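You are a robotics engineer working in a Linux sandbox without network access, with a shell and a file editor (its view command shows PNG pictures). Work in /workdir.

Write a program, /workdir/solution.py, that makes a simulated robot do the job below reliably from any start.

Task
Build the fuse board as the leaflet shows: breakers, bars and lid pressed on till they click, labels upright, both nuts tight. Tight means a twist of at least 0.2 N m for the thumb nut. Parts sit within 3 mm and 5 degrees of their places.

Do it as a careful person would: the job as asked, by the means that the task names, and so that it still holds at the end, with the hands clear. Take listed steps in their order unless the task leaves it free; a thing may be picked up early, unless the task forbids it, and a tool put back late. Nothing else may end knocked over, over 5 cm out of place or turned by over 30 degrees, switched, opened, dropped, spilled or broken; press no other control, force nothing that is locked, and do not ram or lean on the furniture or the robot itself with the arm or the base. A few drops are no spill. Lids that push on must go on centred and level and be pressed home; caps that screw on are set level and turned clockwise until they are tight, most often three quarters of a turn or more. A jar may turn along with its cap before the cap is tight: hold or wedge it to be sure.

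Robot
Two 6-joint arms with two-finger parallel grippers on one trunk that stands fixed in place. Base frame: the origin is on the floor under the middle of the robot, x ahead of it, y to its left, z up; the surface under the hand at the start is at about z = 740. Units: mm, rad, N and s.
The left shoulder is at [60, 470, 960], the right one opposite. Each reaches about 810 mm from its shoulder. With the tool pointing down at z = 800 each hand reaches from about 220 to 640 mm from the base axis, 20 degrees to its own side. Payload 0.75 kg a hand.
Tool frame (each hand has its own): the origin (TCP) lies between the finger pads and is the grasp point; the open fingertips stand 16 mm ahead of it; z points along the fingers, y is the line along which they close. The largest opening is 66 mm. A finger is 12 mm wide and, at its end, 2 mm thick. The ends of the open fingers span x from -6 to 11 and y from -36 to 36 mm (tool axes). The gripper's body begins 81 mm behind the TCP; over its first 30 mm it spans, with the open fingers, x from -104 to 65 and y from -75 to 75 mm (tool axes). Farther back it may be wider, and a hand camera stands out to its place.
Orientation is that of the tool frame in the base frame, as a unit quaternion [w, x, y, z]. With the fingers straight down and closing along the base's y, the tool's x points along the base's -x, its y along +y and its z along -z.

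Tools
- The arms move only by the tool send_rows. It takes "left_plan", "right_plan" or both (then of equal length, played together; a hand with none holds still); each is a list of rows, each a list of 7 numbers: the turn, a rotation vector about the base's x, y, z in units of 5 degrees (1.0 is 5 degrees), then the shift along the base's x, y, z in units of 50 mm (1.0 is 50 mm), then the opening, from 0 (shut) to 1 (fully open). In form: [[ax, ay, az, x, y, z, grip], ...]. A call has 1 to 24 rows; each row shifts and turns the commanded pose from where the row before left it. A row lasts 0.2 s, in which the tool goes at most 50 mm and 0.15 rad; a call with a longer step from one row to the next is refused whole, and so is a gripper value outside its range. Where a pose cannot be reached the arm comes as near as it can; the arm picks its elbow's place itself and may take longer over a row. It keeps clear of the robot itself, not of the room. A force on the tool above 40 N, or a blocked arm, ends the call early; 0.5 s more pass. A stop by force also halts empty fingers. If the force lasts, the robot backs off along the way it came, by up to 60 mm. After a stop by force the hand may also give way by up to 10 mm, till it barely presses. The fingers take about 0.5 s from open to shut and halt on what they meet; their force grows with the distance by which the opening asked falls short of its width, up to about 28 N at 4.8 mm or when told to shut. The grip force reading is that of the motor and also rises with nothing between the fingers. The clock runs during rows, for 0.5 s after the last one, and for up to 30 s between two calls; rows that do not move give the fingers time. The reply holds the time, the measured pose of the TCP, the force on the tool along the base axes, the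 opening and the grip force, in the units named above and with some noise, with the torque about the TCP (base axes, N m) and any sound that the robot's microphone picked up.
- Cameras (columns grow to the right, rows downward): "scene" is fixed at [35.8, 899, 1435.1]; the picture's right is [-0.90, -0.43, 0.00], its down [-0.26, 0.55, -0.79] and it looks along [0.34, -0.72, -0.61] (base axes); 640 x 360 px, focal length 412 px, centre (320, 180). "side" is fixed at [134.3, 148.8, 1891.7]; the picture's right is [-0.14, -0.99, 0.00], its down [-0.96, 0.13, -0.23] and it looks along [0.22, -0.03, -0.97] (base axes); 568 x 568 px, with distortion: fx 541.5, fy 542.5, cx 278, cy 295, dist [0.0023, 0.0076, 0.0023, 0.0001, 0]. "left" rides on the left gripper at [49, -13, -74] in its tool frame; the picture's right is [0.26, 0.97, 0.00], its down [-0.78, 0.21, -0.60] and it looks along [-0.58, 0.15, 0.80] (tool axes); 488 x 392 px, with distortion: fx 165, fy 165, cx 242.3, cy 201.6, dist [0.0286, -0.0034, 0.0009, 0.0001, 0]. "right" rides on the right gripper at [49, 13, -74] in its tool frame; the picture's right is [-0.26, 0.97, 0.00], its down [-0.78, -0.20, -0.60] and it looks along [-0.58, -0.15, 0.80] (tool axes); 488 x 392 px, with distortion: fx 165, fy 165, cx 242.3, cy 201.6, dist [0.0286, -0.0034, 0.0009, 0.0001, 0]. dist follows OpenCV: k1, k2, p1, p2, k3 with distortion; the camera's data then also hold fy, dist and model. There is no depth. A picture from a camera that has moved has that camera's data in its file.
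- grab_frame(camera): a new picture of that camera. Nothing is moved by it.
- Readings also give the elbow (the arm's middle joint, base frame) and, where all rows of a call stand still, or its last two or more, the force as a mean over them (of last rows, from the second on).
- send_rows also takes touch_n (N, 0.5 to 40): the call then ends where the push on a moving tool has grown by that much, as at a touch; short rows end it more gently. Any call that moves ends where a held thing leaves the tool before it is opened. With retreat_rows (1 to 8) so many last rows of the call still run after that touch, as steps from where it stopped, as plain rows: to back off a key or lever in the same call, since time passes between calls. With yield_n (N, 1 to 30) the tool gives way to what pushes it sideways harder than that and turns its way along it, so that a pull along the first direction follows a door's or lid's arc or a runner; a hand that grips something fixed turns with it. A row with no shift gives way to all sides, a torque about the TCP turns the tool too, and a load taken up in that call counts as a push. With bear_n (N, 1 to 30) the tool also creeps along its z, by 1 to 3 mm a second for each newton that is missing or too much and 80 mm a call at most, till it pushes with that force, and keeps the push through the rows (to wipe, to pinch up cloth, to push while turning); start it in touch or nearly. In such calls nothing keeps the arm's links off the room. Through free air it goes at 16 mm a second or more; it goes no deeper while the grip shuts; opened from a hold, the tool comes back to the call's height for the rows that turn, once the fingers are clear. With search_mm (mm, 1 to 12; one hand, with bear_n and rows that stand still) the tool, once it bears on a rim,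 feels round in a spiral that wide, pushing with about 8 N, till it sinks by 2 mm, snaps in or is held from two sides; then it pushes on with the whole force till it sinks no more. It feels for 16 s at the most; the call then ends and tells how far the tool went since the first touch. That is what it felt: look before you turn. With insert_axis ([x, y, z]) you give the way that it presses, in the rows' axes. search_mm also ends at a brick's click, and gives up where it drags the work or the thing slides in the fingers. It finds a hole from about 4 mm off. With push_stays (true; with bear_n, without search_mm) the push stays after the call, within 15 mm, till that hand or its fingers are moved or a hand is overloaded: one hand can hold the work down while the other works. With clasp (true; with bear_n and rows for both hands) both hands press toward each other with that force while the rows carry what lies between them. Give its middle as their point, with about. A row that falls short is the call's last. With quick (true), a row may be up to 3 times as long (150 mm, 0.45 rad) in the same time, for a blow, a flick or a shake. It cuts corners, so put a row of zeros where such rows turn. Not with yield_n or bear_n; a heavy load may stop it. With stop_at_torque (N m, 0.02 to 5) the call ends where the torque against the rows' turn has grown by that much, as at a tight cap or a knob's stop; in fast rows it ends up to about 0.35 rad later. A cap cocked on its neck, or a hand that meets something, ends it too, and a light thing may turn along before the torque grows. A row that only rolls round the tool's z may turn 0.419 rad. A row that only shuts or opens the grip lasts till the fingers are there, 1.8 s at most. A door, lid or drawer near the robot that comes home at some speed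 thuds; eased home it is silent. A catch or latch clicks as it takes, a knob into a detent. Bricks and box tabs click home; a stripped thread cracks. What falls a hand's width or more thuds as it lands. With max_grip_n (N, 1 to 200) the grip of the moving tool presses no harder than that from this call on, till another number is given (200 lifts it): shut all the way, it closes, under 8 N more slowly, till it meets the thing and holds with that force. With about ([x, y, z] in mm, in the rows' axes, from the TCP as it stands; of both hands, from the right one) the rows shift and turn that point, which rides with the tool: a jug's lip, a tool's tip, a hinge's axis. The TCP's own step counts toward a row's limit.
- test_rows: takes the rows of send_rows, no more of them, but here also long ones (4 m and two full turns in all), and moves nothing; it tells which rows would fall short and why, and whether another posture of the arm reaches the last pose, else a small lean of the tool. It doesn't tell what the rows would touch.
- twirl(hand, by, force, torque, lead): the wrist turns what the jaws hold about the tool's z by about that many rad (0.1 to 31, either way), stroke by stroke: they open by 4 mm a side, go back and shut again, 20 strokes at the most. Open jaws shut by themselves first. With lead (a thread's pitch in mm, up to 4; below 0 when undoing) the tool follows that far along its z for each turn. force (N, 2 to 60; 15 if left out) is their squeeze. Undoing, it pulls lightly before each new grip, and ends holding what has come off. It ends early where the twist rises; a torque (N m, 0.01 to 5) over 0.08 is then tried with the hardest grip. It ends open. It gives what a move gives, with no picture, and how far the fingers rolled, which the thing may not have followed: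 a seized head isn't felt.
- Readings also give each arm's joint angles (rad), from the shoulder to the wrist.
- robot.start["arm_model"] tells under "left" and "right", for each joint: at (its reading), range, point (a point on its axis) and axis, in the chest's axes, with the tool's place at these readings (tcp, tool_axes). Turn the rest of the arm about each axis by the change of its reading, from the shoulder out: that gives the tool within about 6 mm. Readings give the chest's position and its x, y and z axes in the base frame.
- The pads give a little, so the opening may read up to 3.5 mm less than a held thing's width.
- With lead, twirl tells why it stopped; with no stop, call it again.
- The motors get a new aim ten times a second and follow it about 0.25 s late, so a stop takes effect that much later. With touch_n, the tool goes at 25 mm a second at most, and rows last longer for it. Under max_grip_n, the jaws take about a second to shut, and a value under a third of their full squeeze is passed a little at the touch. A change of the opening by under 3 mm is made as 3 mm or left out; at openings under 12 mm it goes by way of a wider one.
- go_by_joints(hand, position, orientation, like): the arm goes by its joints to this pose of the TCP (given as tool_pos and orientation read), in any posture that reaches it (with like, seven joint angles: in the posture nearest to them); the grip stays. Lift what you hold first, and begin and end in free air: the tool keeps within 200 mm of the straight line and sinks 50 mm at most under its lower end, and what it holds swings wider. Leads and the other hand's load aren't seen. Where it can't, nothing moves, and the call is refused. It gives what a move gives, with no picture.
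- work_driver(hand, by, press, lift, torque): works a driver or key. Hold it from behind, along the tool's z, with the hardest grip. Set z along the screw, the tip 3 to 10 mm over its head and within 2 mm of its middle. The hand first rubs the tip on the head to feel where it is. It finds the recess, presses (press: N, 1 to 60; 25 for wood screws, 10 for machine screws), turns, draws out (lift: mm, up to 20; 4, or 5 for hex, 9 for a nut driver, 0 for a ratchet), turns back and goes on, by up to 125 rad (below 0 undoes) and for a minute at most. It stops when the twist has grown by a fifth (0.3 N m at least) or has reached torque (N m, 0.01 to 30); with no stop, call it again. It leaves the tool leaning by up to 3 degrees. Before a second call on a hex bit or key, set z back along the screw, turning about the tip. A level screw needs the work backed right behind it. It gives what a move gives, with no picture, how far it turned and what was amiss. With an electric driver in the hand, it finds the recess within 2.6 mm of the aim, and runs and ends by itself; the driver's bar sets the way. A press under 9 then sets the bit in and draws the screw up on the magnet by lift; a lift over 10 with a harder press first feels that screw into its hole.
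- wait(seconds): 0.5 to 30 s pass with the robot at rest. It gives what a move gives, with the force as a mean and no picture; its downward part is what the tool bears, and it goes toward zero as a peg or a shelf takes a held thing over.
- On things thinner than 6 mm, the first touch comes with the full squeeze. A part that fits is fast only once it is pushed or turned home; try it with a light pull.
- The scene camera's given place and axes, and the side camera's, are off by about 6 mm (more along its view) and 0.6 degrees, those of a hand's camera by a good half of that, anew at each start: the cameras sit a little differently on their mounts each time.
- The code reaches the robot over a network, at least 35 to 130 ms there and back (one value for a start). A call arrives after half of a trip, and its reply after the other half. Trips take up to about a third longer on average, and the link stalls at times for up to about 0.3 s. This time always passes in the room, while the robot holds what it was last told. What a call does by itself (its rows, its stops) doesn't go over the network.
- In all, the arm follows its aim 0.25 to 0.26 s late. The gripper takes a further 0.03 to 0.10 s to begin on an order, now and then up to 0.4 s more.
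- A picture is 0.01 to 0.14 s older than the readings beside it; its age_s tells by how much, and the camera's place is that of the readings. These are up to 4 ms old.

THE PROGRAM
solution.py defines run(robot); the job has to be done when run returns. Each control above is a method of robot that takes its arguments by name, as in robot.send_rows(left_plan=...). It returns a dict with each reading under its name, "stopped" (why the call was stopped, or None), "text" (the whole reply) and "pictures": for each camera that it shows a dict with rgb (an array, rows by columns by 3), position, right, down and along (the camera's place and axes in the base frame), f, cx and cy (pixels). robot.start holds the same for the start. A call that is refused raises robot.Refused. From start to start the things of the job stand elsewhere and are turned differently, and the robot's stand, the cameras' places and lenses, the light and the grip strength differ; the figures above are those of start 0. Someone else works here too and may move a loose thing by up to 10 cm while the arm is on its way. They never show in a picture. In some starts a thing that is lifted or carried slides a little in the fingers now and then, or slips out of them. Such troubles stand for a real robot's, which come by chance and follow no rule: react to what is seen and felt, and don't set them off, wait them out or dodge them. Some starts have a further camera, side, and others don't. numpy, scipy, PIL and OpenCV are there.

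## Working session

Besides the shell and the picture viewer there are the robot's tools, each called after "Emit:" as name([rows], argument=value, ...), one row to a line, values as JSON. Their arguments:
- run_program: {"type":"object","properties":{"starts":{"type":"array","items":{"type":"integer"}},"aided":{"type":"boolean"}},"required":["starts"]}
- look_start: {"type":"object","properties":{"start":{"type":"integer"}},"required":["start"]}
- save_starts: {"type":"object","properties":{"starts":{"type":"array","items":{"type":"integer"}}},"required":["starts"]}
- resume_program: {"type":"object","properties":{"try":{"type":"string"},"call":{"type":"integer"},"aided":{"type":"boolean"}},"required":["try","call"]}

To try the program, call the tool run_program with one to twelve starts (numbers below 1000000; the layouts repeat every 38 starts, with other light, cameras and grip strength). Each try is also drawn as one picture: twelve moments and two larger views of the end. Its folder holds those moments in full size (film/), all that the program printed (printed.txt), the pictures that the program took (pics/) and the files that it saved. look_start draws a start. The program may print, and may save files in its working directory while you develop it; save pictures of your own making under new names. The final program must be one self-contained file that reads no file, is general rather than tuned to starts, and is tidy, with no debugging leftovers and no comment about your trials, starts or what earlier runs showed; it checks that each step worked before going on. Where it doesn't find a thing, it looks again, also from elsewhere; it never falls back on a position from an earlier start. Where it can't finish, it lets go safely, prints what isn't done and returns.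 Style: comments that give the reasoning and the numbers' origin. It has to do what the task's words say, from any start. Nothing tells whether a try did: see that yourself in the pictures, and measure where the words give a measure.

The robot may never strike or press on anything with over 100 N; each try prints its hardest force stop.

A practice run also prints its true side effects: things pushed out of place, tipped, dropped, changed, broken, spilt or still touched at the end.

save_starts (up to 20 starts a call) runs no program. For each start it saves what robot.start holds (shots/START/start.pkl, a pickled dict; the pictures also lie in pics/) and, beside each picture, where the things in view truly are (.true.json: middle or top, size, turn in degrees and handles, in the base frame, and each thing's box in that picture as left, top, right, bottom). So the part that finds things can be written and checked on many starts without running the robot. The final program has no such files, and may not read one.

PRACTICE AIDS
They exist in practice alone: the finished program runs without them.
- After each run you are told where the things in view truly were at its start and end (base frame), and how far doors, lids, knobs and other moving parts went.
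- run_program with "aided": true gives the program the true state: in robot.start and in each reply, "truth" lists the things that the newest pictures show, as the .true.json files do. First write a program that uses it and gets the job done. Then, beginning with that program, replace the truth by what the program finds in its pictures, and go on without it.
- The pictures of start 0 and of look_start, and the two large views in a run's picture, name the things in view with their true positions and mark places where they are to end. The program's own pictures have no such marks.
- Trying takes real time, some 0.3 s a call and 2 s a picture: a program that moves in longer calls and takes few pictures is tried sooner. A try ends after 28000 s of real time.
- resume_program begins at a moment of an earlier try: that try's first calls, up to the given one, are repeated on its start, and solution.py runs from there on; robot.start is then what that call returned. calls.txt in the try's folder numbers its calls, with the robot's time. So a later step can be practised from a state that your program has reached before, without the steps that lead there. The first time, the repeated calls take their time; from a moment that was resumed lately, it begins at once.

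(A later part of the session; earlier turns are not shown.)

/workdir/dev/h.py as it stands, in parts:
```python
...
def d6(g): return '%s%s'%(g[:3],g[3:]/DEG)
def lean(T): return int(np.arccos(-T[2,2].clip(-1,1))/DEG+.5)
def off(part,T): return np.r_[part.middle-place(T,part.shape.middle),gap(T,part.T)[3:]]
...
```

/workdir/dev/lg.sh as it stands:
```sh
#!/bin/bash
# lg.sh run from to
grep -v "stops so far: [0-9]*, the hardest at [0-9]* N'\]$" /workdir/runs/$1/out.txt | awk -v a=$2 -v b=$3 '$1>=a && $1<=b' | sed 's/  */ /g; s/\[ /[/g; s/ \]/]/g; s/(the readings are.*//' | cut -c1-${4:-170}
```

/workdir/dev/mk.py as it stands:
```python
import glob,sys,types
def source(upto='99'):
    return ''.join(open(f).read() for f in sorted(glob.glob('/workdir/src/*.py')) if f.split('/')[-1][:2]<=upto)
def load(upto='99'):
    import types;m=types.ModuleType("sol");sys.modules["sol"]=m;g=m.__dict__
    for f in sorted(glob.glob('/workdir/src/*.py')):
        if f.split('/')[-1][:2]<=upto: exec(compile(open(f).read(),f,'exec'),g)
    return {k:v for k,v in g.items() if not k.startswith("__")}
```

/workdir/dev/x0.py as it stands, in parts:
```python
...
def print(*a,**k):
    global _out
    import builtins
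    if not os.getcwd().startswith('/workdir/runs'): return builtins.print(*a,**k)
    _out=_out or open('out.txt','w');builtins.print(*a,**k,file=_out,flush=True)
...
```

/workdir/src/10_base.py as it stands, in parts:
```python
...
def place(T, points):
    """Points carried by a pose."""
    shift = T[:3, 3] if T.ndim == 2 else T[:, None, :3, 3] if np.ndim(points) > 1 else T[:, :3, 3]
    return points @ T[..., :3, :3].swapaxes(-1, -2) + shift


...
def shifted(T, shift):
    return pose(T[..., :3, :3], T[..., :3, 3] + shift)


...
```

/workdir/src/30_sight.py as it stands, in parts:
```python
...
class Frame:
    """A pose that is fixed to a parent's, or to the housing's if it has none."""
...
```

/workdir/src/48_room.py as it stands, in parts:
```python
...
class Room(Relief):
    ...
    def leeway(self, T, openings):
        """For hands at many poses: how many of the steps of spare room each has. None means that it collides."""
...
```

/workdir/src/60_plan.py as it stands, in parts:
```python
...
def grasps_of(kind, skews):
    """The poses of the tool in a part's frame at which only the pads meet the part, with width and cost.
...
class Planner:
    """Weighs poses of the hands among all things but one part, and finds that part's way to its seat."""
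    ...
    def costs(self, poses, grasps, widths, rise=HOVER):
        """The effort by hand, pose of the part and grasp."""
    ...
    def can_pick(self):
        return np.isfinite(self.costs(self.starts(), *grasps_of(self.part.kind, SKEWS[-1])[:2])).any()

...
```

```bash
cd /workdir; dev/lg.sh 011_start5 435 2000 200; cat runs/011_start5/printed.txt | tail -20
```

```text
 435 look r fixed 0.81 hand [-1.5 -0.2 -1.1] blank 114/136 moved [-1.7 0.3 1.1][-0.6 -0.5 -0.5] 
 435 lies_in True [-0.1 1.7 1.5][-0.7 -0.7 -0.8]
 435 == comb t 739 wall 1151 wait 1077 pics 84
 435 make_room
 435 pick nut left cost 0 at [-243.2 -59.3 2.4] tilt 9 w 25 pad [0. 0. 10.5] lean 6 > 15 to [-211.6 166.5 -0.] False
 438 look l fixed 0.67 hand [-0.2 1.7 0.2] nut 65/110 moved [-3.2 -0.5 7.9][1.5 -0. 1.3] 
 438 take nut True [-246.5 -59.8 10.3] 61/105 gain 663/334 [-0. -0. 0.1][0. 0. 1.6]
 439 line err [0.1 0.5 1.6] 
 440 line err [-0.3 -0.4 1.8] 
 443 line err [-1.3 1.3 -1.3] 
 443 !! comb: the fingers missed the nut
 443 recover
 443 make_room
 443 pick nut left cost 0 at [-246.5 -59.8 10.3] tilt 9 w 25 pad [0. 0. 10.5] lean 16 > 8 to [-138.7 142.9 -0.] False
 446 look l fixed 0.59 hand [0.4 -0. 0.] nut 7/79 moved [2.7 -1.9 -0.7][0.3 -0.5 0.2] 
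 446 take nut False [-247.1 -54.6 0.2] 5/96 gain 237/308 [0. 0. 0.][0. 0. 0.]
 446 take nut False [-249.2 -54.4 0.2] 4/94 gain 152/307 [0. 0. 0.][0. 0. 0.]
 446 take nut False [-248. -53.9 0.2] 6/99 gain 221/302 [0. 0. 0.][0. 0. 0.]
 446 take nut False [-243.7 -60.4 5.3] 11/60 gain 221/282 [0. 0. 0.][0. 0. 0.]
 446 take nut False [-248.6 -53.1 0.2] 5/95 gain 188/310 [0. 0. 0.][0. 0. 0.]
 446 take nut False [-249.2 -54.5 0.2] 4/94 gain 154/307 [0. 0. 0.][0. 0. 0.]
 446 !! comb: the nut is not where it was
 446 recover
 446 make_room
 446 pick sleeve right cost 0 at [-201.5 -161.5 19.9] tilt 0 w 16 pad [0. 0. 30.] lean 15 > 15 to [-184. -271.4 -0.] False
 450 look r fixed 0.66 hand [-2.4 -0.3 -0.5] sleeve 35/43 moved [-0.2 0.1 0.6][-0. -0.2 -0.6] 
 450 take sleeve True [-201.7 -161.4 20.5] 43/51 gain 155/149 [-0. 0. 0.][0. 0.1 0.6]
 451 line err [-0.5 -1.3 0.4] 
 452 line err [-1.5 0.3 -0.4] 
 453 holds 14.8 33.1
 453 put
 455 look r fixed 0.68 hand [-2.1 -0.4 0.5] sleeve 50/53 moved [-2.6 0.1 1.][-1. 0.5 -0.] 
 456 line err [0.7 0.5 3.1] 
 459 line err [1.3 -2.4 -2.1] 
 459 make_room
 459 pick lid left cost 0 at [-159.8 322.1 11.8] tilt 1 w 59 pad [0. -25. 14.] lean 16 > 17 to [-190.5 268.2 -0.] False
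 462 look l fixed 0.55 hand [-2.3 -0.6 -0.2] lid 13/38 moved [-1.9 1.9 5.3][-4.9 -0.4 -1.3] 
 462 take lid True [-161.7 324.3 17.1] 13/38 gain 7074/6496 [0.1 0.2 0.][-0. 0. -0.1]
 463 line err [-1.4 -0.6 0.8] 
 464 line err [-0.6 0.1 1.7] 
 465 holds 59.5 32.2
 465 put
 468 look l fixed 0.70 hand [0.4 0.5 0.1] lid 22/48 moved [0.5 0.4 -5.][-3.1 -1.8 -2.8] 
 469 line err [-1.8 -0.4 2.3] 
 472 line err [0. 0.2 -0.6] 
 472 make_room
 472 pick lid left cost 0 at [-192. 268.1 12.] tilt 0 w 57 pad [0. 0. 14.] lean 15 > 15 to [-180.2 309.2 -0.] False
 474 look l fixed 0.71 hand [-0.4 0.1 0.1] lid 33/42 moved [1.4 3.5 0.8][-0.5 0.3 -2.2] 
 474 take lid True [-190.6 271.8 12.8] 34/42 gain 11461/7132 [0. 0.2 0.][-0.1 -0. -0.]
 475 line err [-1.1 -0.8 1.3] 
 476 line err [-0.6 -0.4 0.3] 
 477 holds 56.8 32.5
 477 put
 479 look l fixed 0.68 hand [-0.8 0.3 -0.1] lid 30/34 moved [-1.2 -0.1 0.][0.7 -0.2 0.] 
 480 line err [-0. -0.7 2.8] 
 483 line err [-2. -0.2 -0.2] 
 483 make_room
 483 pick cover left cost 0 at [-28.6 342.2 24.4] tilt 0 w 8 pad [-54.8 0. 43.] lean 15 > 15 to [-8.7 312.6 -0.] False
 486 look l fixed 0.50 hand [-1. 0.9 -0.4] cover 348/384 moved [0.2 -0.2 -0.5][0.1 0.2 -0.1] 
 486 take cover True [-28.4 342. 23.9] 348/384 gain 54273/18198 [-0. 0. -0.][-0. 0. 0.]
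 487 line err [0.4 0.5 0.1] 
 488 line err [1.7 -0.8 2.4] 
 489 line err [-0.4 -0.7 -0.5] 
 490 holds 9.5 32.9
 490 put
 493 look l fixed 0.55 hand [-0.3 0.6 0.7] cover 140/172 moved [-0.7 1.2 0.1][-0.4 0.1 0.2] 
 494 line err [-1.9 -0.1 1.] 
 497 line err [-0.3 0.2 -3.8] 
 497 !! SKIPPED comb
 497 recover
 497 == sleeve t 874 wall 1324 wait 1227 pics 94
 497 pick sleeve left cost 10 at [-184.6 -271.4 20.] tilt 0 w 16 pad [0. 0. 30.] lean 37 > 37 to [-0.7 122.9 21.9] True
 500 look l fixed 0.69 hand [0.2 -0.8 3.1] sleeve 25/39 moved [-0.9 -0.7 0.3][0.5 -0.6 1.2] 
 500 take sleeve True [-185.7 -272.3 20.3] 38/51 gain 180/149 [-0.1 -0.2 -0.][-0.2 0.2 -1.3]
 501 line err [-1.1 1.5 -1.4] 
 502 line err [-0.9 -1.1 -0.5] 
 503 holds 14.5 33.1
 507 look l fixed 0.78 hand [-1.9 -0.3 -0.4] sleeve 39/45 moved [-1.3 -0.6 -0.3][-0.8 -0.3 -0.4] part [1.7 0.2 73.3][-0.9 -0. -0.3]
 508 line err [1.5 -0.1 2.5] part [1.7 -0.2 63.5][-0.2 -0.5 -0.]
 509 look l fixed 0.77 hand [-1.2 0.4 -0.2] sleeve 36/41 moved [-1.3 0.3 -0.3][-0.1 0.2 0.1] part [0.4 0.1 63.2][-0.2 -0.2 0.1]
 510 line err [1. -0.9 0.4] part [1.1 -0.9 57.4][-0.2 -0.2 0.]
 511 line err [0.6 -1. -0.1] part [0.6 -1. 44.][-0.1 0. -0.1]
 512 line err [1.3 0.5 2.7] part [1.3 0.4 1.7][-0.4 -0.1 0.1]
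 515 line err [-0.1 0.1 -4.8] 
 515 inserted False
 516 look l fixed 0.73 hand [-0.9 0.2 0.3] sleeve 40/47 moved [-1.4 -0. -0.2][0.3 -0.9 0.3] 
 519 look l fixed 0.73 hand [-0.3 0.2 0.7] sleeve 34/43 moved [-0.2 0.1 -1.2][0.4 0.3 0.5] 
 519 lies_in True [-0.4 0.7 0.2][0.5 -0.7 0.9]
 519 == sleeve t 924 wall 1391 wait 1288 pics 99
 519 pick sleeve right cost 12 at [-225.4 -426.5 -0.5] tilt 90 w 16 pad [0. 0. 30.] lean 45 > 45 to [-0.6 -121.2 61.5] True
 522 look r fixed 0.61 hand [-1.2 -1. -0.4] sleeve 52/57 moved [1.2 0. -1.][-0.5 2.1 0.4] 
 522 take sleeve True [-224.1 -426.5 -1.5] 51/57 gain 967/366 [0. 0. -0.][-0. 0. -0.]
 523 line err [1.3 0.5 1.8] 
 524 line err [2.3 -0.9 1.8] 
 525 line err [3.3 -0.7 2.3] 
 526 holds 14.6 33.3
 528 look r fixed 0.71 hand [0.7 -1.7 -0.4] sleeve 25/31 moved [-0.1 -6.6 2.][-4.8 2.1 -0.8] part [1.2 -5.8 78.3][-5.2 1.8 -0.8]
 529 line err [1.6 0.2 1.9] part [1.6 0.3 62.8][-0.5 -0. -0.2]
 530 look r fixed 0.70 hand [0.3 0.4 0.6] sleeve 29/31 moved [0.8 2.8 1.7][5.9 -1.4 -0.5] part [2.5 3. 64.5][5.4 -1.4 -0.8]
 531 line err [-0.6 -0.2 -0.4] part [-0.6 -0.1 56.6][-0.5 -0. 0.1]
 532 line err [-0.2 -0.8 -1.4] part [-0.2 -0.7 42.5][-0.8 -0. 0.1]
 533 line err [1.7 -1.1 3.5] part [1.7 -1.1 2.5][0.1 -0. -0.1]
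 534 press 5 F [-1.8, -3.5, 7.7] z 37.1 part [1.5 -0. 3.1][-0. -0.1 0.]
 537 line err [-0.4 -0.9 -7.7] 
 537 inserted False
 538 look r fixed 0.65 hand [-0.9 1. 0.4] sleeve 41/59 moved [-0.7 -0.7 -1.][-3.5 0.3 -1.8] 
 540 look r fixed 0.66 hand [-1.8 0. -0.9] sleeve 46/55 moved [0. 1.3 -2.4][2.6 -0.1 2.6] 
 540 lies_in True [0.9 -0.1 -0.2][-1.3 0.3 0.9]
 540 == cover t 964 wall 1456 wait 1350 pics 104
 540 pick cover left cost 9 at [-10.6 311.3 25.7] tilt 1 w 8 pad [-54.8 0. 43.] lean 14 > 15 to [-0.7 0.9 29.8] True
 543 look l fixed 0.55 hand [-1.8 -0.9 -0.5] cover 265/293 moved [-0.6 0.5 -2.3][-0.8 0.1 0.1] 
 543 take cover True [-11.2 311.8 23.4] 265/293 gain 52041/15289 [0. 0. -0.][0. -0. -0.]
 544 line err [1. -0.7 1.3] 
 545 line err [0.5 2.4 1.3] 
 546 line err [0.3 0.3 -0.2] 
 547 holds 9.5 33.0
 549 look l fixed 0.61 hand [0.4 1.4 1.4] cover 110/160 moved [1. 0.9 1.9][-0.2 -0.4 -0.] part [-0.9 0.1 42.7][-0.1 -0. 0.1]
 550 line err [-1.5 0.3 -3.2] part [-1.7 -0.1 17.5][0.1 0.3 -0.4]
 551 look l fixed 0.62 hand [-1. 0.2 0.3] cover 111/158 moved [-1. 0.3 0.2][-0.1 0.1 0.1] part [-2.7 0.3 17.7][-0. 0.5 -0.4]
 552 line err [-0.8 -0.3 -2.3] part [-1. -0.3 14.4][-0.1 0.4 0.]
 553 line err [0.4 0. -0.7] part [0.3 -0. 3.1][0.1 0.2 -0.1]
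 554 line err [0.3 -1.2 1.8] part [0.3 -1.3 0.8][-0.1 -0. -0.]
 557 line err [1.4 -0.2 -3.4] 
 557 inserted False
 558 look l fixed 0.66 hand [-0.9 0.3 0.7] cover 153/177 moved [-0. 0.8 -0.4][-0.2 -0.5 0.2] 
 558 lies_in True [-0.4 0.1 0.5][-0. -0.3 0.1]
 558 == nut t 992 wall 1498 wait 1390 pics 108
 558 pick nut right cost 17 at [-145.4 -345.3 8.8] tilt 0 w 25 pad [0. 0. 10.5] lean 15 > 15 to [-208. -81.4 0.] False
 561 look r fixed 0.70 hand [-1.7 0.1 -0.2] nut 86/95 moved [-0.1 -0.4 0.7][-2.8 0. 2.1] 
 561 take nut True [-145.5 -345.7 9.5] 84/91 gain 718/321 [-0. 0. 0.][0. -0. 3.5]
 562 line err [-1. 1.4 0.6] 
 563 line err [0.1 0.7 0.1] 
 564 holds 24.7 32.6
 564 put
 568 look r fixed 0.57 hand [1.5 0.5 0.9] nut 63/77 moved [0.6 -0.1 -0.][0.3 0.5 -0.8] 
 569 line err [1.5 1.7 2.9] 
 572 line err [-0.4 -1.9 -5.4] 
 572 pick nut left cost 9 at [-205.8 -78.4 8.2] tilt 0 w 25 pad [0. 0. 10.5] lean 15 > 15 to [-0.6 122.9 69.2] True
 577 look l fixed 0.66 hand [0.5 -0.2 0.9] nut 98/104 moved [-0.2 -0.4 3.7][0.7 3.9 -0.6] 
 577 take nut True [-206. -78.8 11.9] 97/105 gain 707/321 [-0. -0. 0.][-0. 0.1 -0.6]
 578 line err [1. 0.9 0.3] 
 579 line err [0.7 0.6 3.1] 
 580 line err [1.2 -0. 0.7] 
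 581 holds 24.5 33.0
 585 look l fixed 0.68 hand [-1.8 -0.6 -0.5] nut 31/73 moved [-1.7 -1.4 -2.7][-1.3 -0.6 0.6] part [-1.4 -0.5 32.4][-1.4 -0.4 0.8]
 586 line err [0.6 -1. 0.4] part [0.6 -1. 19.][-0.1 -0.1 -0.]
 587 look l fixed 0.67 hand [-0.8 0.6 0.6] nut 35/74 moved [-0.9 0.6 0.3][-0.3 0.1 -0.8] part [-0.2 -0.4 19.3][-0.4 -0. -0.9]
 588 line err [-0.2 -0.7 -1.] part [-0.2 -0.7 13.6][-0.2 0.1 -0.2]
 589 line err [0.7 -1.1 6.2] part [0.8 -1.2 7.8][-0.3 -0.1 -0.3]
 590 press 5 F [-4.6, 1.7, 10.2] z 92.5 part [0.6 -0.6 7.1][-0.4 0. 0.2]
 593 line err [-0.3 0.5 -4.] 
 593 inserted False
 594 look l fixed 0.67 hand [-1.2 0.8 -0.2] nut 83/98 moved [-1. 0.7 0.5][1.9 1.3 -0.3] 
 594 lies_in True [-0.6 -0.5 8.1][1.6 1.4 -0.2]
 594 screw
 596 look l fixed 0.68 hand [-1.2 0.6 0.3] nut 86/96 moved [-0.1 0. 0.2][0.3 0.4 0.8] 
 597 line err [0.8 -1. 2.6] 
 601 twist True 240 deg lean 7 err [-0.1 -0.9 1.5] M [-2.1 1.4 0.2] 24.5
 608 twist True 240 deg lean 7 err [-1.1 -2.2 -3.2] M [-3.1 -0.1 -0.2] 24.3
 615 twist True 240 deg lean 7 err [-0.8 -1.9 -2.] M [-0.7 3.5 0.5] 24.3
 618 line err [-1.1 -0.1 -1.5] 
 619 look l fixed 0.74 hand [-0.1 0.7 -0.1] nut 82/94 moved [-0.4 -0. -0.9][-0.7 -0.3 0.] 
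 621 line err [-0.2 -1.4 -2.5] 
 622 line err [0.7 -1.1 2.6] 
 626 twist True 240 deg lean 7 err [0.1 0.1 1.6] M [-2.2 0.4 -0.7] 24.3
 633 line err [-2.4 1.5 -2.] 
 633 !! ^^^^^^^^^^^^^^^^^^^^^^^^^^^^^^^^^^^^^^^^^^^^^^^^^^^^^^
 633 !! end t 1165 wall 1810 wait 1695 pics 116
    self.note(getattr(self.robot, control)(**arguments))
              ~~~~~~~~~~~~~~~~~~~~~~~~~~~~^^^^^^^^^^^^^
  File "/workdir/dev/h.py", line 16, in call
    t=time.time();r=f(**kw);s.wait_s+=time.time()-t;s.n+=1;s.t=r.get('t',s.t);s.pics+=name=='grab_frame'
                    ~^^^^^^
           ~~~~~~~~~~~~^^
    nap()
    ~~~^^
       ~~~~~~~~~~~~~^^^^^^^^^^^^^^^^^^^^
  File "/workdir/dev/h.py", line 114, in alarm
    def alarm(*a): raise KeyboardInterrupt('watchdog')
                   ^^^^^^^^^^^^^^^^^^^^^^^^^^^^^^^^^^^
KeyboardInterrupt: watchdog

633 end t 1165 wall 1810 wait 1695 pics 116
```

View /workdir/runs/011_start5/film.png

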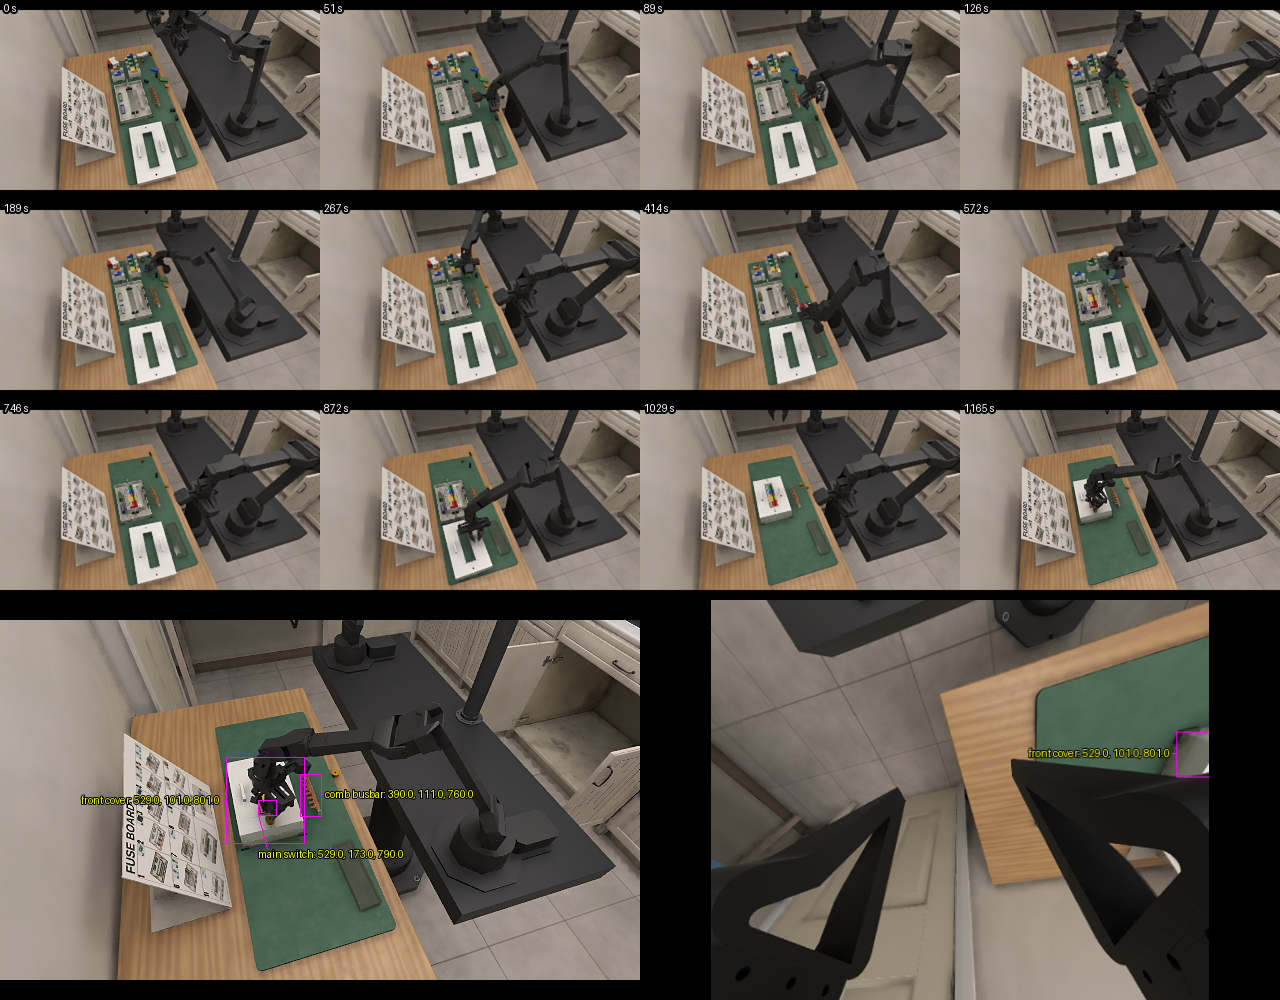

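```bash
cd /workdir; ls runs/011_start5/st runs/011_start1/st; cat > /tmp/c1.py <<'E'
import sys;sys.path[:0]=['/workdir/dev']
from h import *
for r,n in(('5','435'),):
    J=pickle.load(open(f'/workdir/runs/011_start{r}/st/{n}.pkl','rb'));S=J.scene
    comb=[p for p in S.parts if p.kind=='comb'][0];print(comb.T)
    for p in S.parts:
        if p.seat is not None: print(p.kind,d6(off(p,p.seat.T)))
    P=Planner(S,comb);print('can pick',P.can_pick())
    g,w,c=grasps_of('comb',(0,));seat=Frame(dict(SEATS)['comb'],S.housing)
    T=shifted(seat.T,Z*5)[None]
    cs=P.costs(T,g,w,42);print(len(g),np.isfinite(cs).sum((1,2)))
    lw=P.room.leeway(T[0]@g,w+PLAY);print('leeway',[(place(g[i],PADS).round(),lean(T[0]@g[i]),lw[i]) for i in np.flatnonzero(lw)])
    for p in S.parts:
        if p.seat is not None: p.local=p.seat.local
    P=Planner(S,comb);cs=P.costs(T,g,w,42);print(len(g),np.isfinite(cs).sum((1,2)))
    lw=P.room.leeway(T[0]@g,w+PLAY);print('leeway',[(place(g[i],PADS).round(),lean(T[0]@g[i]),lw[i]) for i in np.flatnonzero(lw)])
E
./py /tmp/c1.py; ls v | tail -50; ls start0/pics
```

```text
runs/011_start1/st:
139.pkl
247.pkl
25.pkl
294.pkl
328.pkl
360.pkl
391.pkl
423.pkl
44.pkl
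458.pkl
478.pkl
500.pkl
567.pkl
590.pkl
609.pkl
63.pkl
632.pkl
91.pkl

runs/011_start5/st:
138.pkl
20.pkl
206.pkl
255.pkl
274.pkl
309.pkl
342.pkl
376.pkl
397.pkl
416.pkl
435.pkl
497.pkl
50.pkl
519.pkl
540.pkl
558.pkl
68.pkl
87.pkl
[[   1.     0.     0.  -148. ]
 [  -0.     1.    -0.    10.7]
 [  -0.     0.     1.     0.4]
 [   0.     0.     0.     1. ]]
grommet [-0.2 -0.1 -0.2][ 0.  -0.3 -0.4]
grommet [-0.7 -0.5 -0.1][   1.     0.7 -179.8]
grommet [-0.4  0.1  0.1][ 0.  -0.2  0.2]
neutral [ 0.6  0.  -0.3][ 0.1 -2.3  0.4]
earth [-0.6  1.4  2.7][ 3.8 -1.4  0.9]
main [-0.1 -0.2  1.1][-0.6 -0.5  0. ]
trip [-0.3 -0.8  0.8][-0.7 -0.4  0.1]
orange [-0.2  0.7  1.1][ 0.  -0.5 -0.1]
blue [-0.2  0.8  0.5][-1.4 -0.2  0.3]
blue [-0.1  0.3  0.5][-1.3 -0.3  0.3]
green [0.7 0.8 2. ][-2.  -0.8 -0.6]
green [-0.3 -1.   0.8][ 0.8 -0.2 -0.4]
blank [-0.1  1.7  1.5][-0.7 -0.7 -0.8]
can pick True
326 [0 0]
leeway []
326 [12  0]
leeway [(array([ 0., 76., 20.]), 0, np.int64(1)), (array([ 0., 76., 20.]), 0, np.int64(1)), (array([  0., -76.,  20.]), 0, np.int64(1)), (array([  0., -76.,  20.]), 0, np.int64(1)), (array([13.,  9., 23.]), 15, np.int64(1)), (array([13.,  9., 23.]), 7, np.int64(1)), (array([13.,  9., 23.]), 0, np.int64(2)), (array([13.,  9., 23.]), 7, np.int64(1)), (array([13.,  9., 23.]), 0, np.int64(3)), (array([13., -9., 23.]), 15, np.int64(1)), (array([13., -9., 23.]), 7, np.int64(1)), (array([13., -9., 23.]), 0, np.int64(2)), (array([13., -9., 23.]), 7, np.int64(1)), (array([13., -9., 23.]), 0, np.int64(3))]
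a.png
b.png
c0.png
c1.png
c2.png
c3.png
c4.png
f0.png
f1.png
f14.png
f15.png
f16.png
f2.png
f3.png
f37.png
f5.png
f7.png
f8.png
f9.png
s0_left.png
s0_right.png
s0_scene.png
s0_side.png
side_0.png
side_12.png
side_18.png
side_24.png
side_30.png
side_36.png
side_6.png
x0_0.png
x0_1.png
x114_0.png
x114_1.png
x114_2.png
x114_3.png
x38_0.png
x38_1.png
x76_0.png
x76_1.png
000_left.json
000_left.png
000_right.json
000_right.png
000_scene.json
000_scene.png
000_side.json
000_side.png
```

```bash
cd /workdir; ls; ls runs; ls runs/011_start5/ov | tr '\n' ' '; ls runs/00[1-4]*/ | head -80
```

```text
__pycache__
dev
lib0.py
pics
py
runs
shots
solution.py
src
start0
v
003_start0
004_start0
005_start0
005_start1
006_start0
006_start1
006_start14
006_start15
006_start16
006_start2
006_start3
006_start37
006_start5
006_start7
006_start8
006_start9
007_start0
007_start114
007_start38
007_start76
008_start0
008_start114
008_start38
008_start76
009_start0
009_start114
009_start38
009_start76
010_start0
010_start114
010_start38
010_start76
011_start0
011_start1
011_start3
011_start5
0022.jpg 0029.jpg 0031.jpg 0037.jpg 0043.jpg 0050.jpg 0053.jpg 0059.jpg 0061.jpg 0068.jpg 0071.jpg 0078.jpg 0080.jpg 0087.jpg 0089.jpg 0096.jpg 0104.jpg 0110.jpg 0112.jpg 0120.jpg 0130.jpg 0132.jpg 0138.jpg 0142.jpg 0148.jpg 0155.jpg 0162.jpg 0164.jpg 0175.jpg 0181.jpg 0186.jpg 0188.jpg 0196.jpg 0206.jpg 0210.jpg 0217.jpg 0224.jpg 0231.jpg 0238.jpg 0244.jpg 0246.jpg 0255.jpg 0257.jpg 0263.jpg 0265.jpg 0274.jpg 0277.jpg 0283.jpg 0290.jpg 0296.jpg 0298.jpg 0309.jpg 0312.jpg 0318.jpg 0325.jpg 0330.jpg 0332.jpg 0342.jpg 0345.jpg 0351.jpg 0358.jpg 0364.jpg 0366.jpg 0376.jpg 0379.jpg 0385.jpg 0387.jpg 0397.jpg 0399.jpg 0405.jpg 0407.jpg 0416.jpg 0418.jpg 0424.jpg 0426.jpg 0435.jpg 0438.jpg 0446.jpg 0450.jpg 0455.jpg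 0462.jpg 0468.jpg 0474.jpg 0479.jpg 0486.jpg 0493.jpg 0500.jpg 0507.jpg 0509.jpg 0516.jpg 0519.jpg 0522.jpg 0528.jpg 0530.jpg 0538.jpg 0540.jpg 0543.jpg 0549.jpg 0551.jpg 0558.jpg 0561.jpg 0568.jpg 0577.jpg 0585.jpg 0587.jpg 0594.jpg 0596.jpg 0619.jpg runs/003_start0/:
calls.txt
film
film.png
pics
printed.txt
solution.py

runs/004_start0/:
calls.txt
film
film.png
log.pkl
pics
printed.txt
solution.py
```

View /workdir/runs/011_start5/ov/0435.jpg

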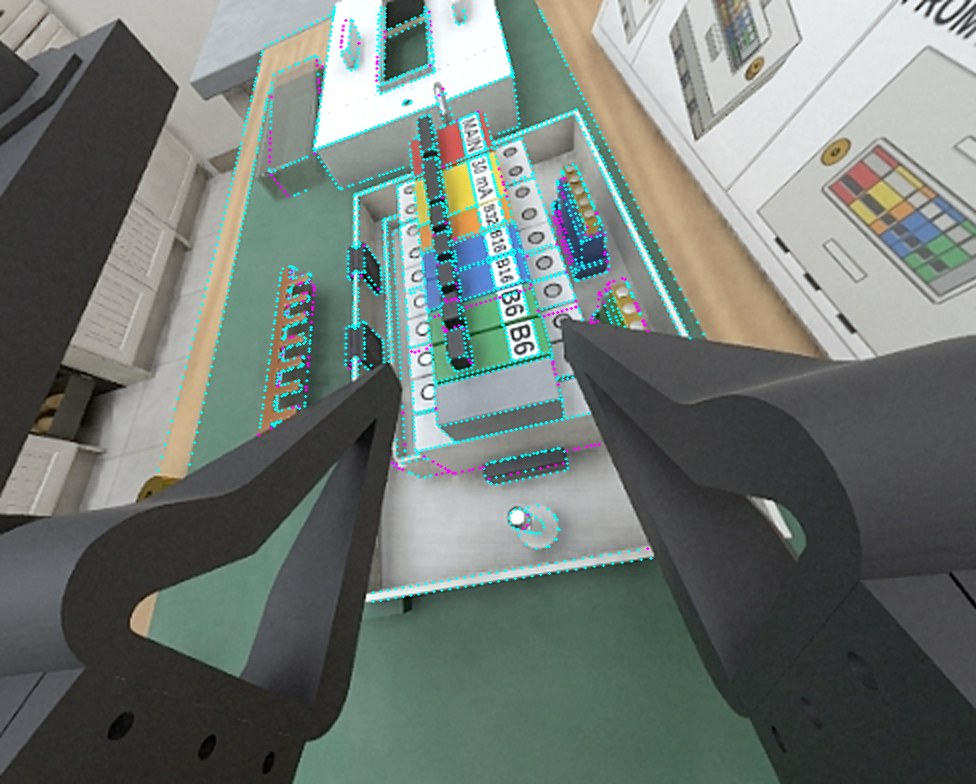

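```bash
cd /workdir; ls pics | head -80; ls runs/003_start0/pics runs/004_start0/pics | head -100; cat runs/003_start0/printed.txt | head -30; ls dev
```

```text
runs/003_start0/pics:
000_left.json
000_left.png
000_right.json
000_right.png
000_scene.json
000_scene.png
000_side.json
000_side.png
012_left.json
012_left.png
014_left.json
014_left.png
016_left.json
016_left.png
019_left.json
019_left.png
021_left.json
021_left.png
023_left.json
023_left.png
027_right.json
027_right.png
029_right.json
029_right.png
032_right.json
032_right.png
034_right.json
034_right.png
036_right.json
036_right.png
038_right.json
038_right.png
042_left.json
042_left.png
044_left.json
044_left.png
047_left.json
047_left.png
049_left.json
049_left.png

runs/004_start0/pics:
000_left.json
000_left.png
000_right.json
000_right.png
000_scene.json
000_scene.png
000_side.json
000_side.png
003_left.json
003_left.png
006_left.json
006_left.png
008_left.json
008_left.png
010_left.json
010_left.png
013_left.json
013_left.png
015_left.json
015_left.png
017_left.json
017_left.png
020_left.json
020_left.png
022_left.json
022_left.png
024_left.json
024_left.png
027_left.json
027_left.png
029_left.json
029_left.png
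031_left.json
031_left.png
034_left.json
034_left.png
036_left.json
036_left.png
039_left.json
039_left.png
041_left.json
041_left.png
044_left.json
044_left.png
046_left.json
046_left.png
048_left.json
048_left.png
051_left.json
051_left.png
053_left.json
053_left.png
055_left.json
055_left.png
058_left.json
058_left.png
060_left.json
/workdir/runs/003_start0 2 True
move [450 200 950] err [-4.2  2.4 -0.2] [ 0.   0.5 -0.1] None [] 1.63
t: 2.2
left_tool_pos: [445.8, 202.4, 949.8]
left_orientation: [-0.004, 0.001, 1.0, 0.0]
left_contact_force: [-11.6, 6.5, -1.6]
left_mean force: [-10.57, 6.64, -2.14]
left_wrist_torque: [0.2, 0.27, 0.01]
left_opening: 66.0
left_grasp_force: 0.0
left_joint angles: [0.604, 0.422, 0.0, 1.351, 0.005, 1.377, 0.6]
left_elbow: [206.0, 368.9, 1209.0]
right_tool_pos: [333.8, -116.8, 985.0]
right_orientation: [-0.004, 0.0, 1.0, -0.004]
right_contact_force: [-1.8, -0.2, -1.9]
right_mean force: [-1.05, -1.48, -1.17]
right_wrist_torque: [0.15, -0.13, -0.01]
right_opening: 66.0
right_grasp_force: 0.0
right_joint angles: [0.911, 0.325, 0.0, 1.382, 0.002, 1.449, 0.909]
right_elbow: [153.0, -350.0, 1225.0]
left joints allow a turn about the tool's z of: [3.665, -2.443]
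chest position: [-0.1, 0.1, 960.0]
chest axes: [[1.0, 0.0, 0.0], [0.0, 1.0, 0.0], [0.0, 0.0, 1.0]]
['stopped', 'text', 't', 'left_tool_pos', 'left_orientation', 'left_contact_force', 'left_mean force', 'left_wrist_torque', 'left_opening', 'left_grasp_force', 'left_joint angles', 'left_elbow', 'right_tool_pos', 'right_orientation', 'right_contact_force', 'right_mean force', 'right_wrist_torque', 'right_opening', 'right_grasp_force', 'right_joint angles', 'right_elbow', "left joints allow a turn about the tool's z of", 'chest position', 'chest axes', 'truth', 'pictures']
move [450 200 950] err [-3.8  2.3 -0.1] [-0.1  0.5 -0.1] None [] 1.0
move [450 200 950] err [-3.4  2.1  0. ] [-0.1  0.3 -0.1] None [] 0.94
move [450 200 950] err [-3.1  2.   0.1] [-0.1  0.3  0. ] None [] 0.71
move [452 200 950] err [-3.4  1.2  0.3] [-0.2  0.2 -0.1] None [] 1.46
move [454 200 950] err [-2.6  1.4  0.2] [-0.3  0.1  0. ] None [] 0.67
__pycache__
ba0.py
camT.pkl
ed.py
ex0.py
found0.pkl
found1.pkl
found14.pkl
found15.pkl
found16.pkl
found2.pkl
found3.pkl
found37.pkl
found5.pkl
found7.pkl
found8.pkl
found9.pkl
fp.json
h.py
k0.py
lg.sh
m0.py
mk.py
mock.py
mounts.pkl
objT.pkl
ov.py
p1.py
p1.sh
p2.py
p3.py
pr2.json
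pr3.json
pv.py
st.pkl
st2.pkl
st3.pkl
sv.py
t1.py
t10.py
t11.py
t12.py
t13.py
t14.py
t15.py
t2.py
t20.py
t21.py
t22.py
t23.py
t24.py
t25.py
t26.py
t27.py
t28.py
t29.py
t3.py
t30.py
t4.py
t5.py
t6.py
t7.py
t8.py
t9.py
u1.py
u2.py
u3.py
u4.py
u5.py
u6.py
v0.py
vw.py
x0.py
```

```bash
cd /workdir; cat > /tmp/s1.py <<'E'
import cv2,numpy as np
ims=[cv2.imread(f'/workdir/runs/003_start0/pics/{n}_left.png') for n in('042','044','047','049')]
s=np.vstack([np.hstack(ims[:2]),np.hstack(ims[2:])]);cv2.imwrite('/workdir/v/a.png',cv2.resize(s,None,fx=1.5,fy=1.5,interpolation=cv2.INTER_CUBIC))
E
./py /tmp/s1.py
```

```text
(no output)
```

View /workdir/v/a.png

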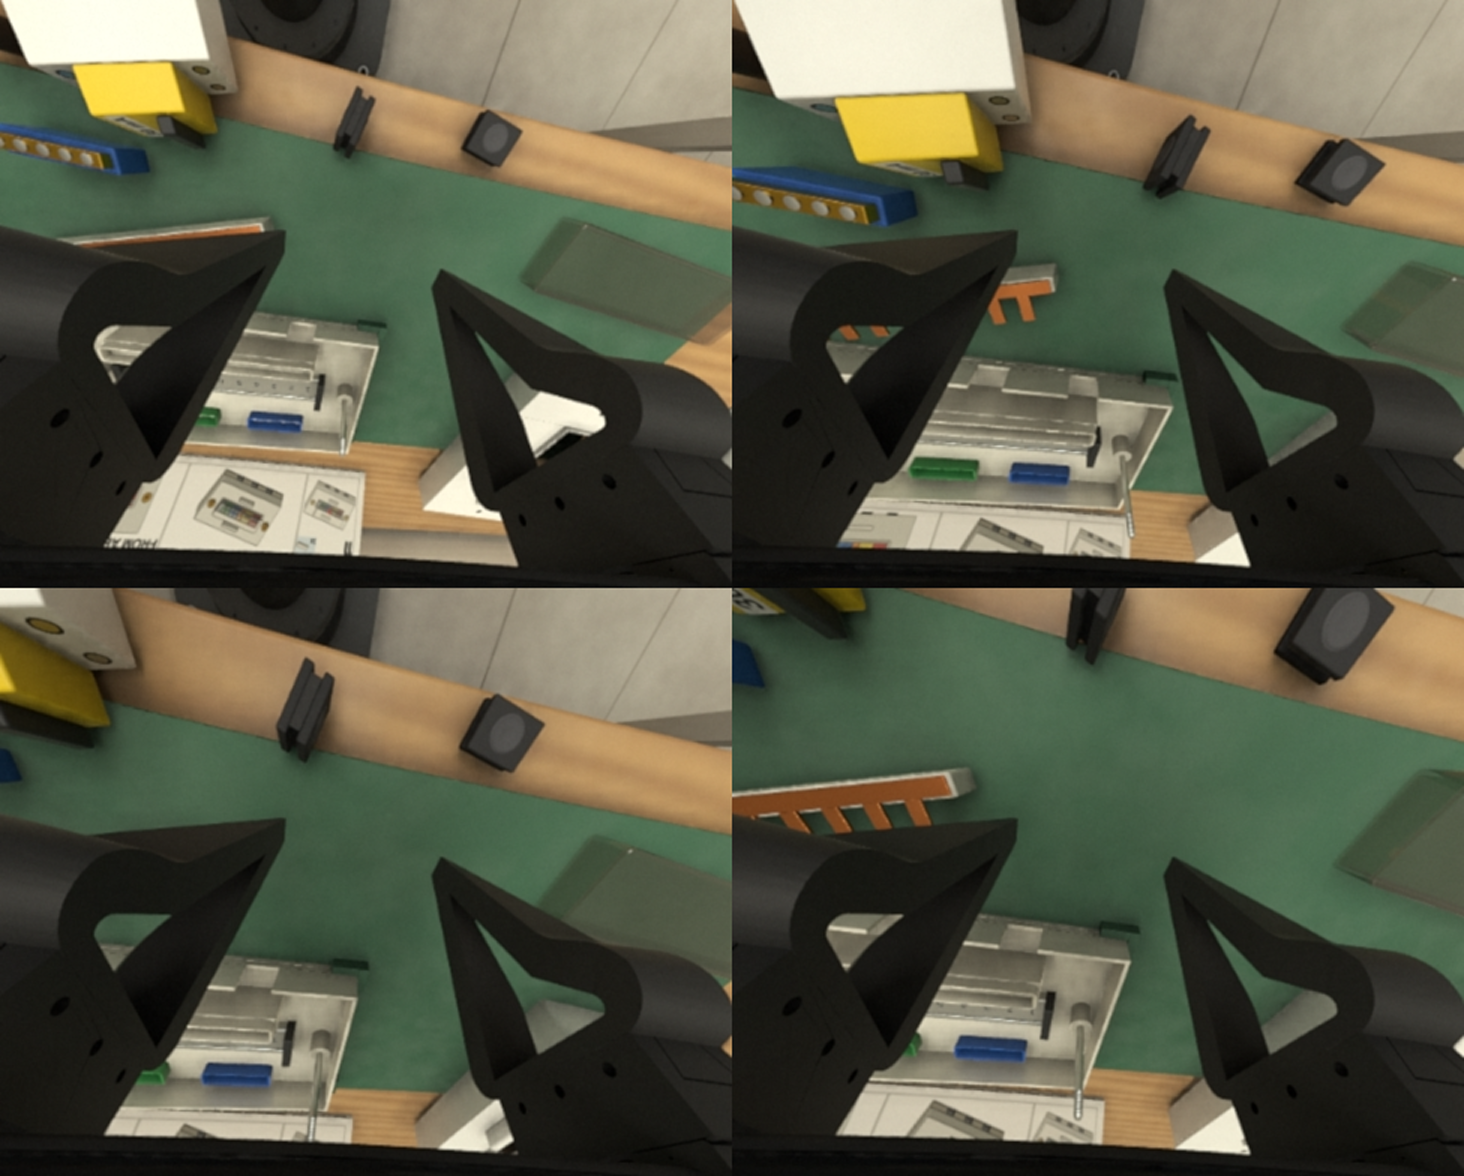

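```bash
cd /workdir; cat > /tmp/s1.py <<'E'
import cv2,numpy as np
ims=[cv2.imread(f'/workdir/runs/003_start0/pics/{n}_left.png') for n in('012','014','016','019','021','023')]
s=np.vstack([np.hstack(ims[:3]),np.hstack(ims[3:])]);cv2.imwrite('/workdir/v/a.png',s)
E
./py /tmp/s1.py
```

```text
(no output)
```

View /workdir/v/a.png

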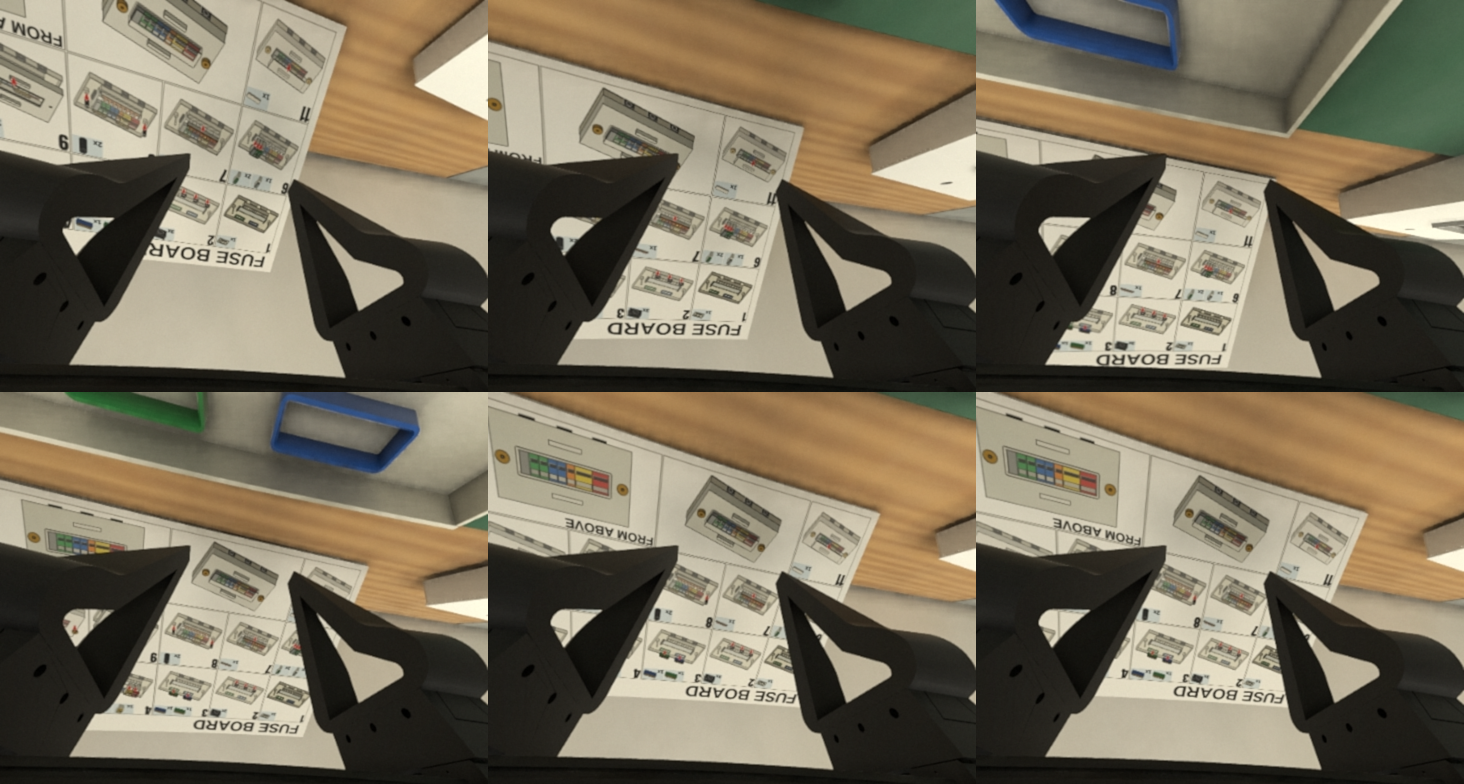

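```bash
cd /workdir; grep -il comb runs/0{07,08,09,10}*/printed.txt runs/0{07,08,09,10}*/*.txt 2>/dev/null | sort -u; for r in runs/0{08,09,10}*; do echo == $r; grep -i -A14 'comb' $r/printed.txt | cut -c1-200 | head -50; done
```

```text
runs/008_start114/out.txt
== runs/008_start0
== runs/008_start114
== runs/008_start38
== runs/008_start76
== runs/009_start0
== runs/009_start114
== runs/009_start38
== runs/009_start76
== runs/010_start0
== runs/010_start114
== runs/010_start38
== runs/010_start76
```

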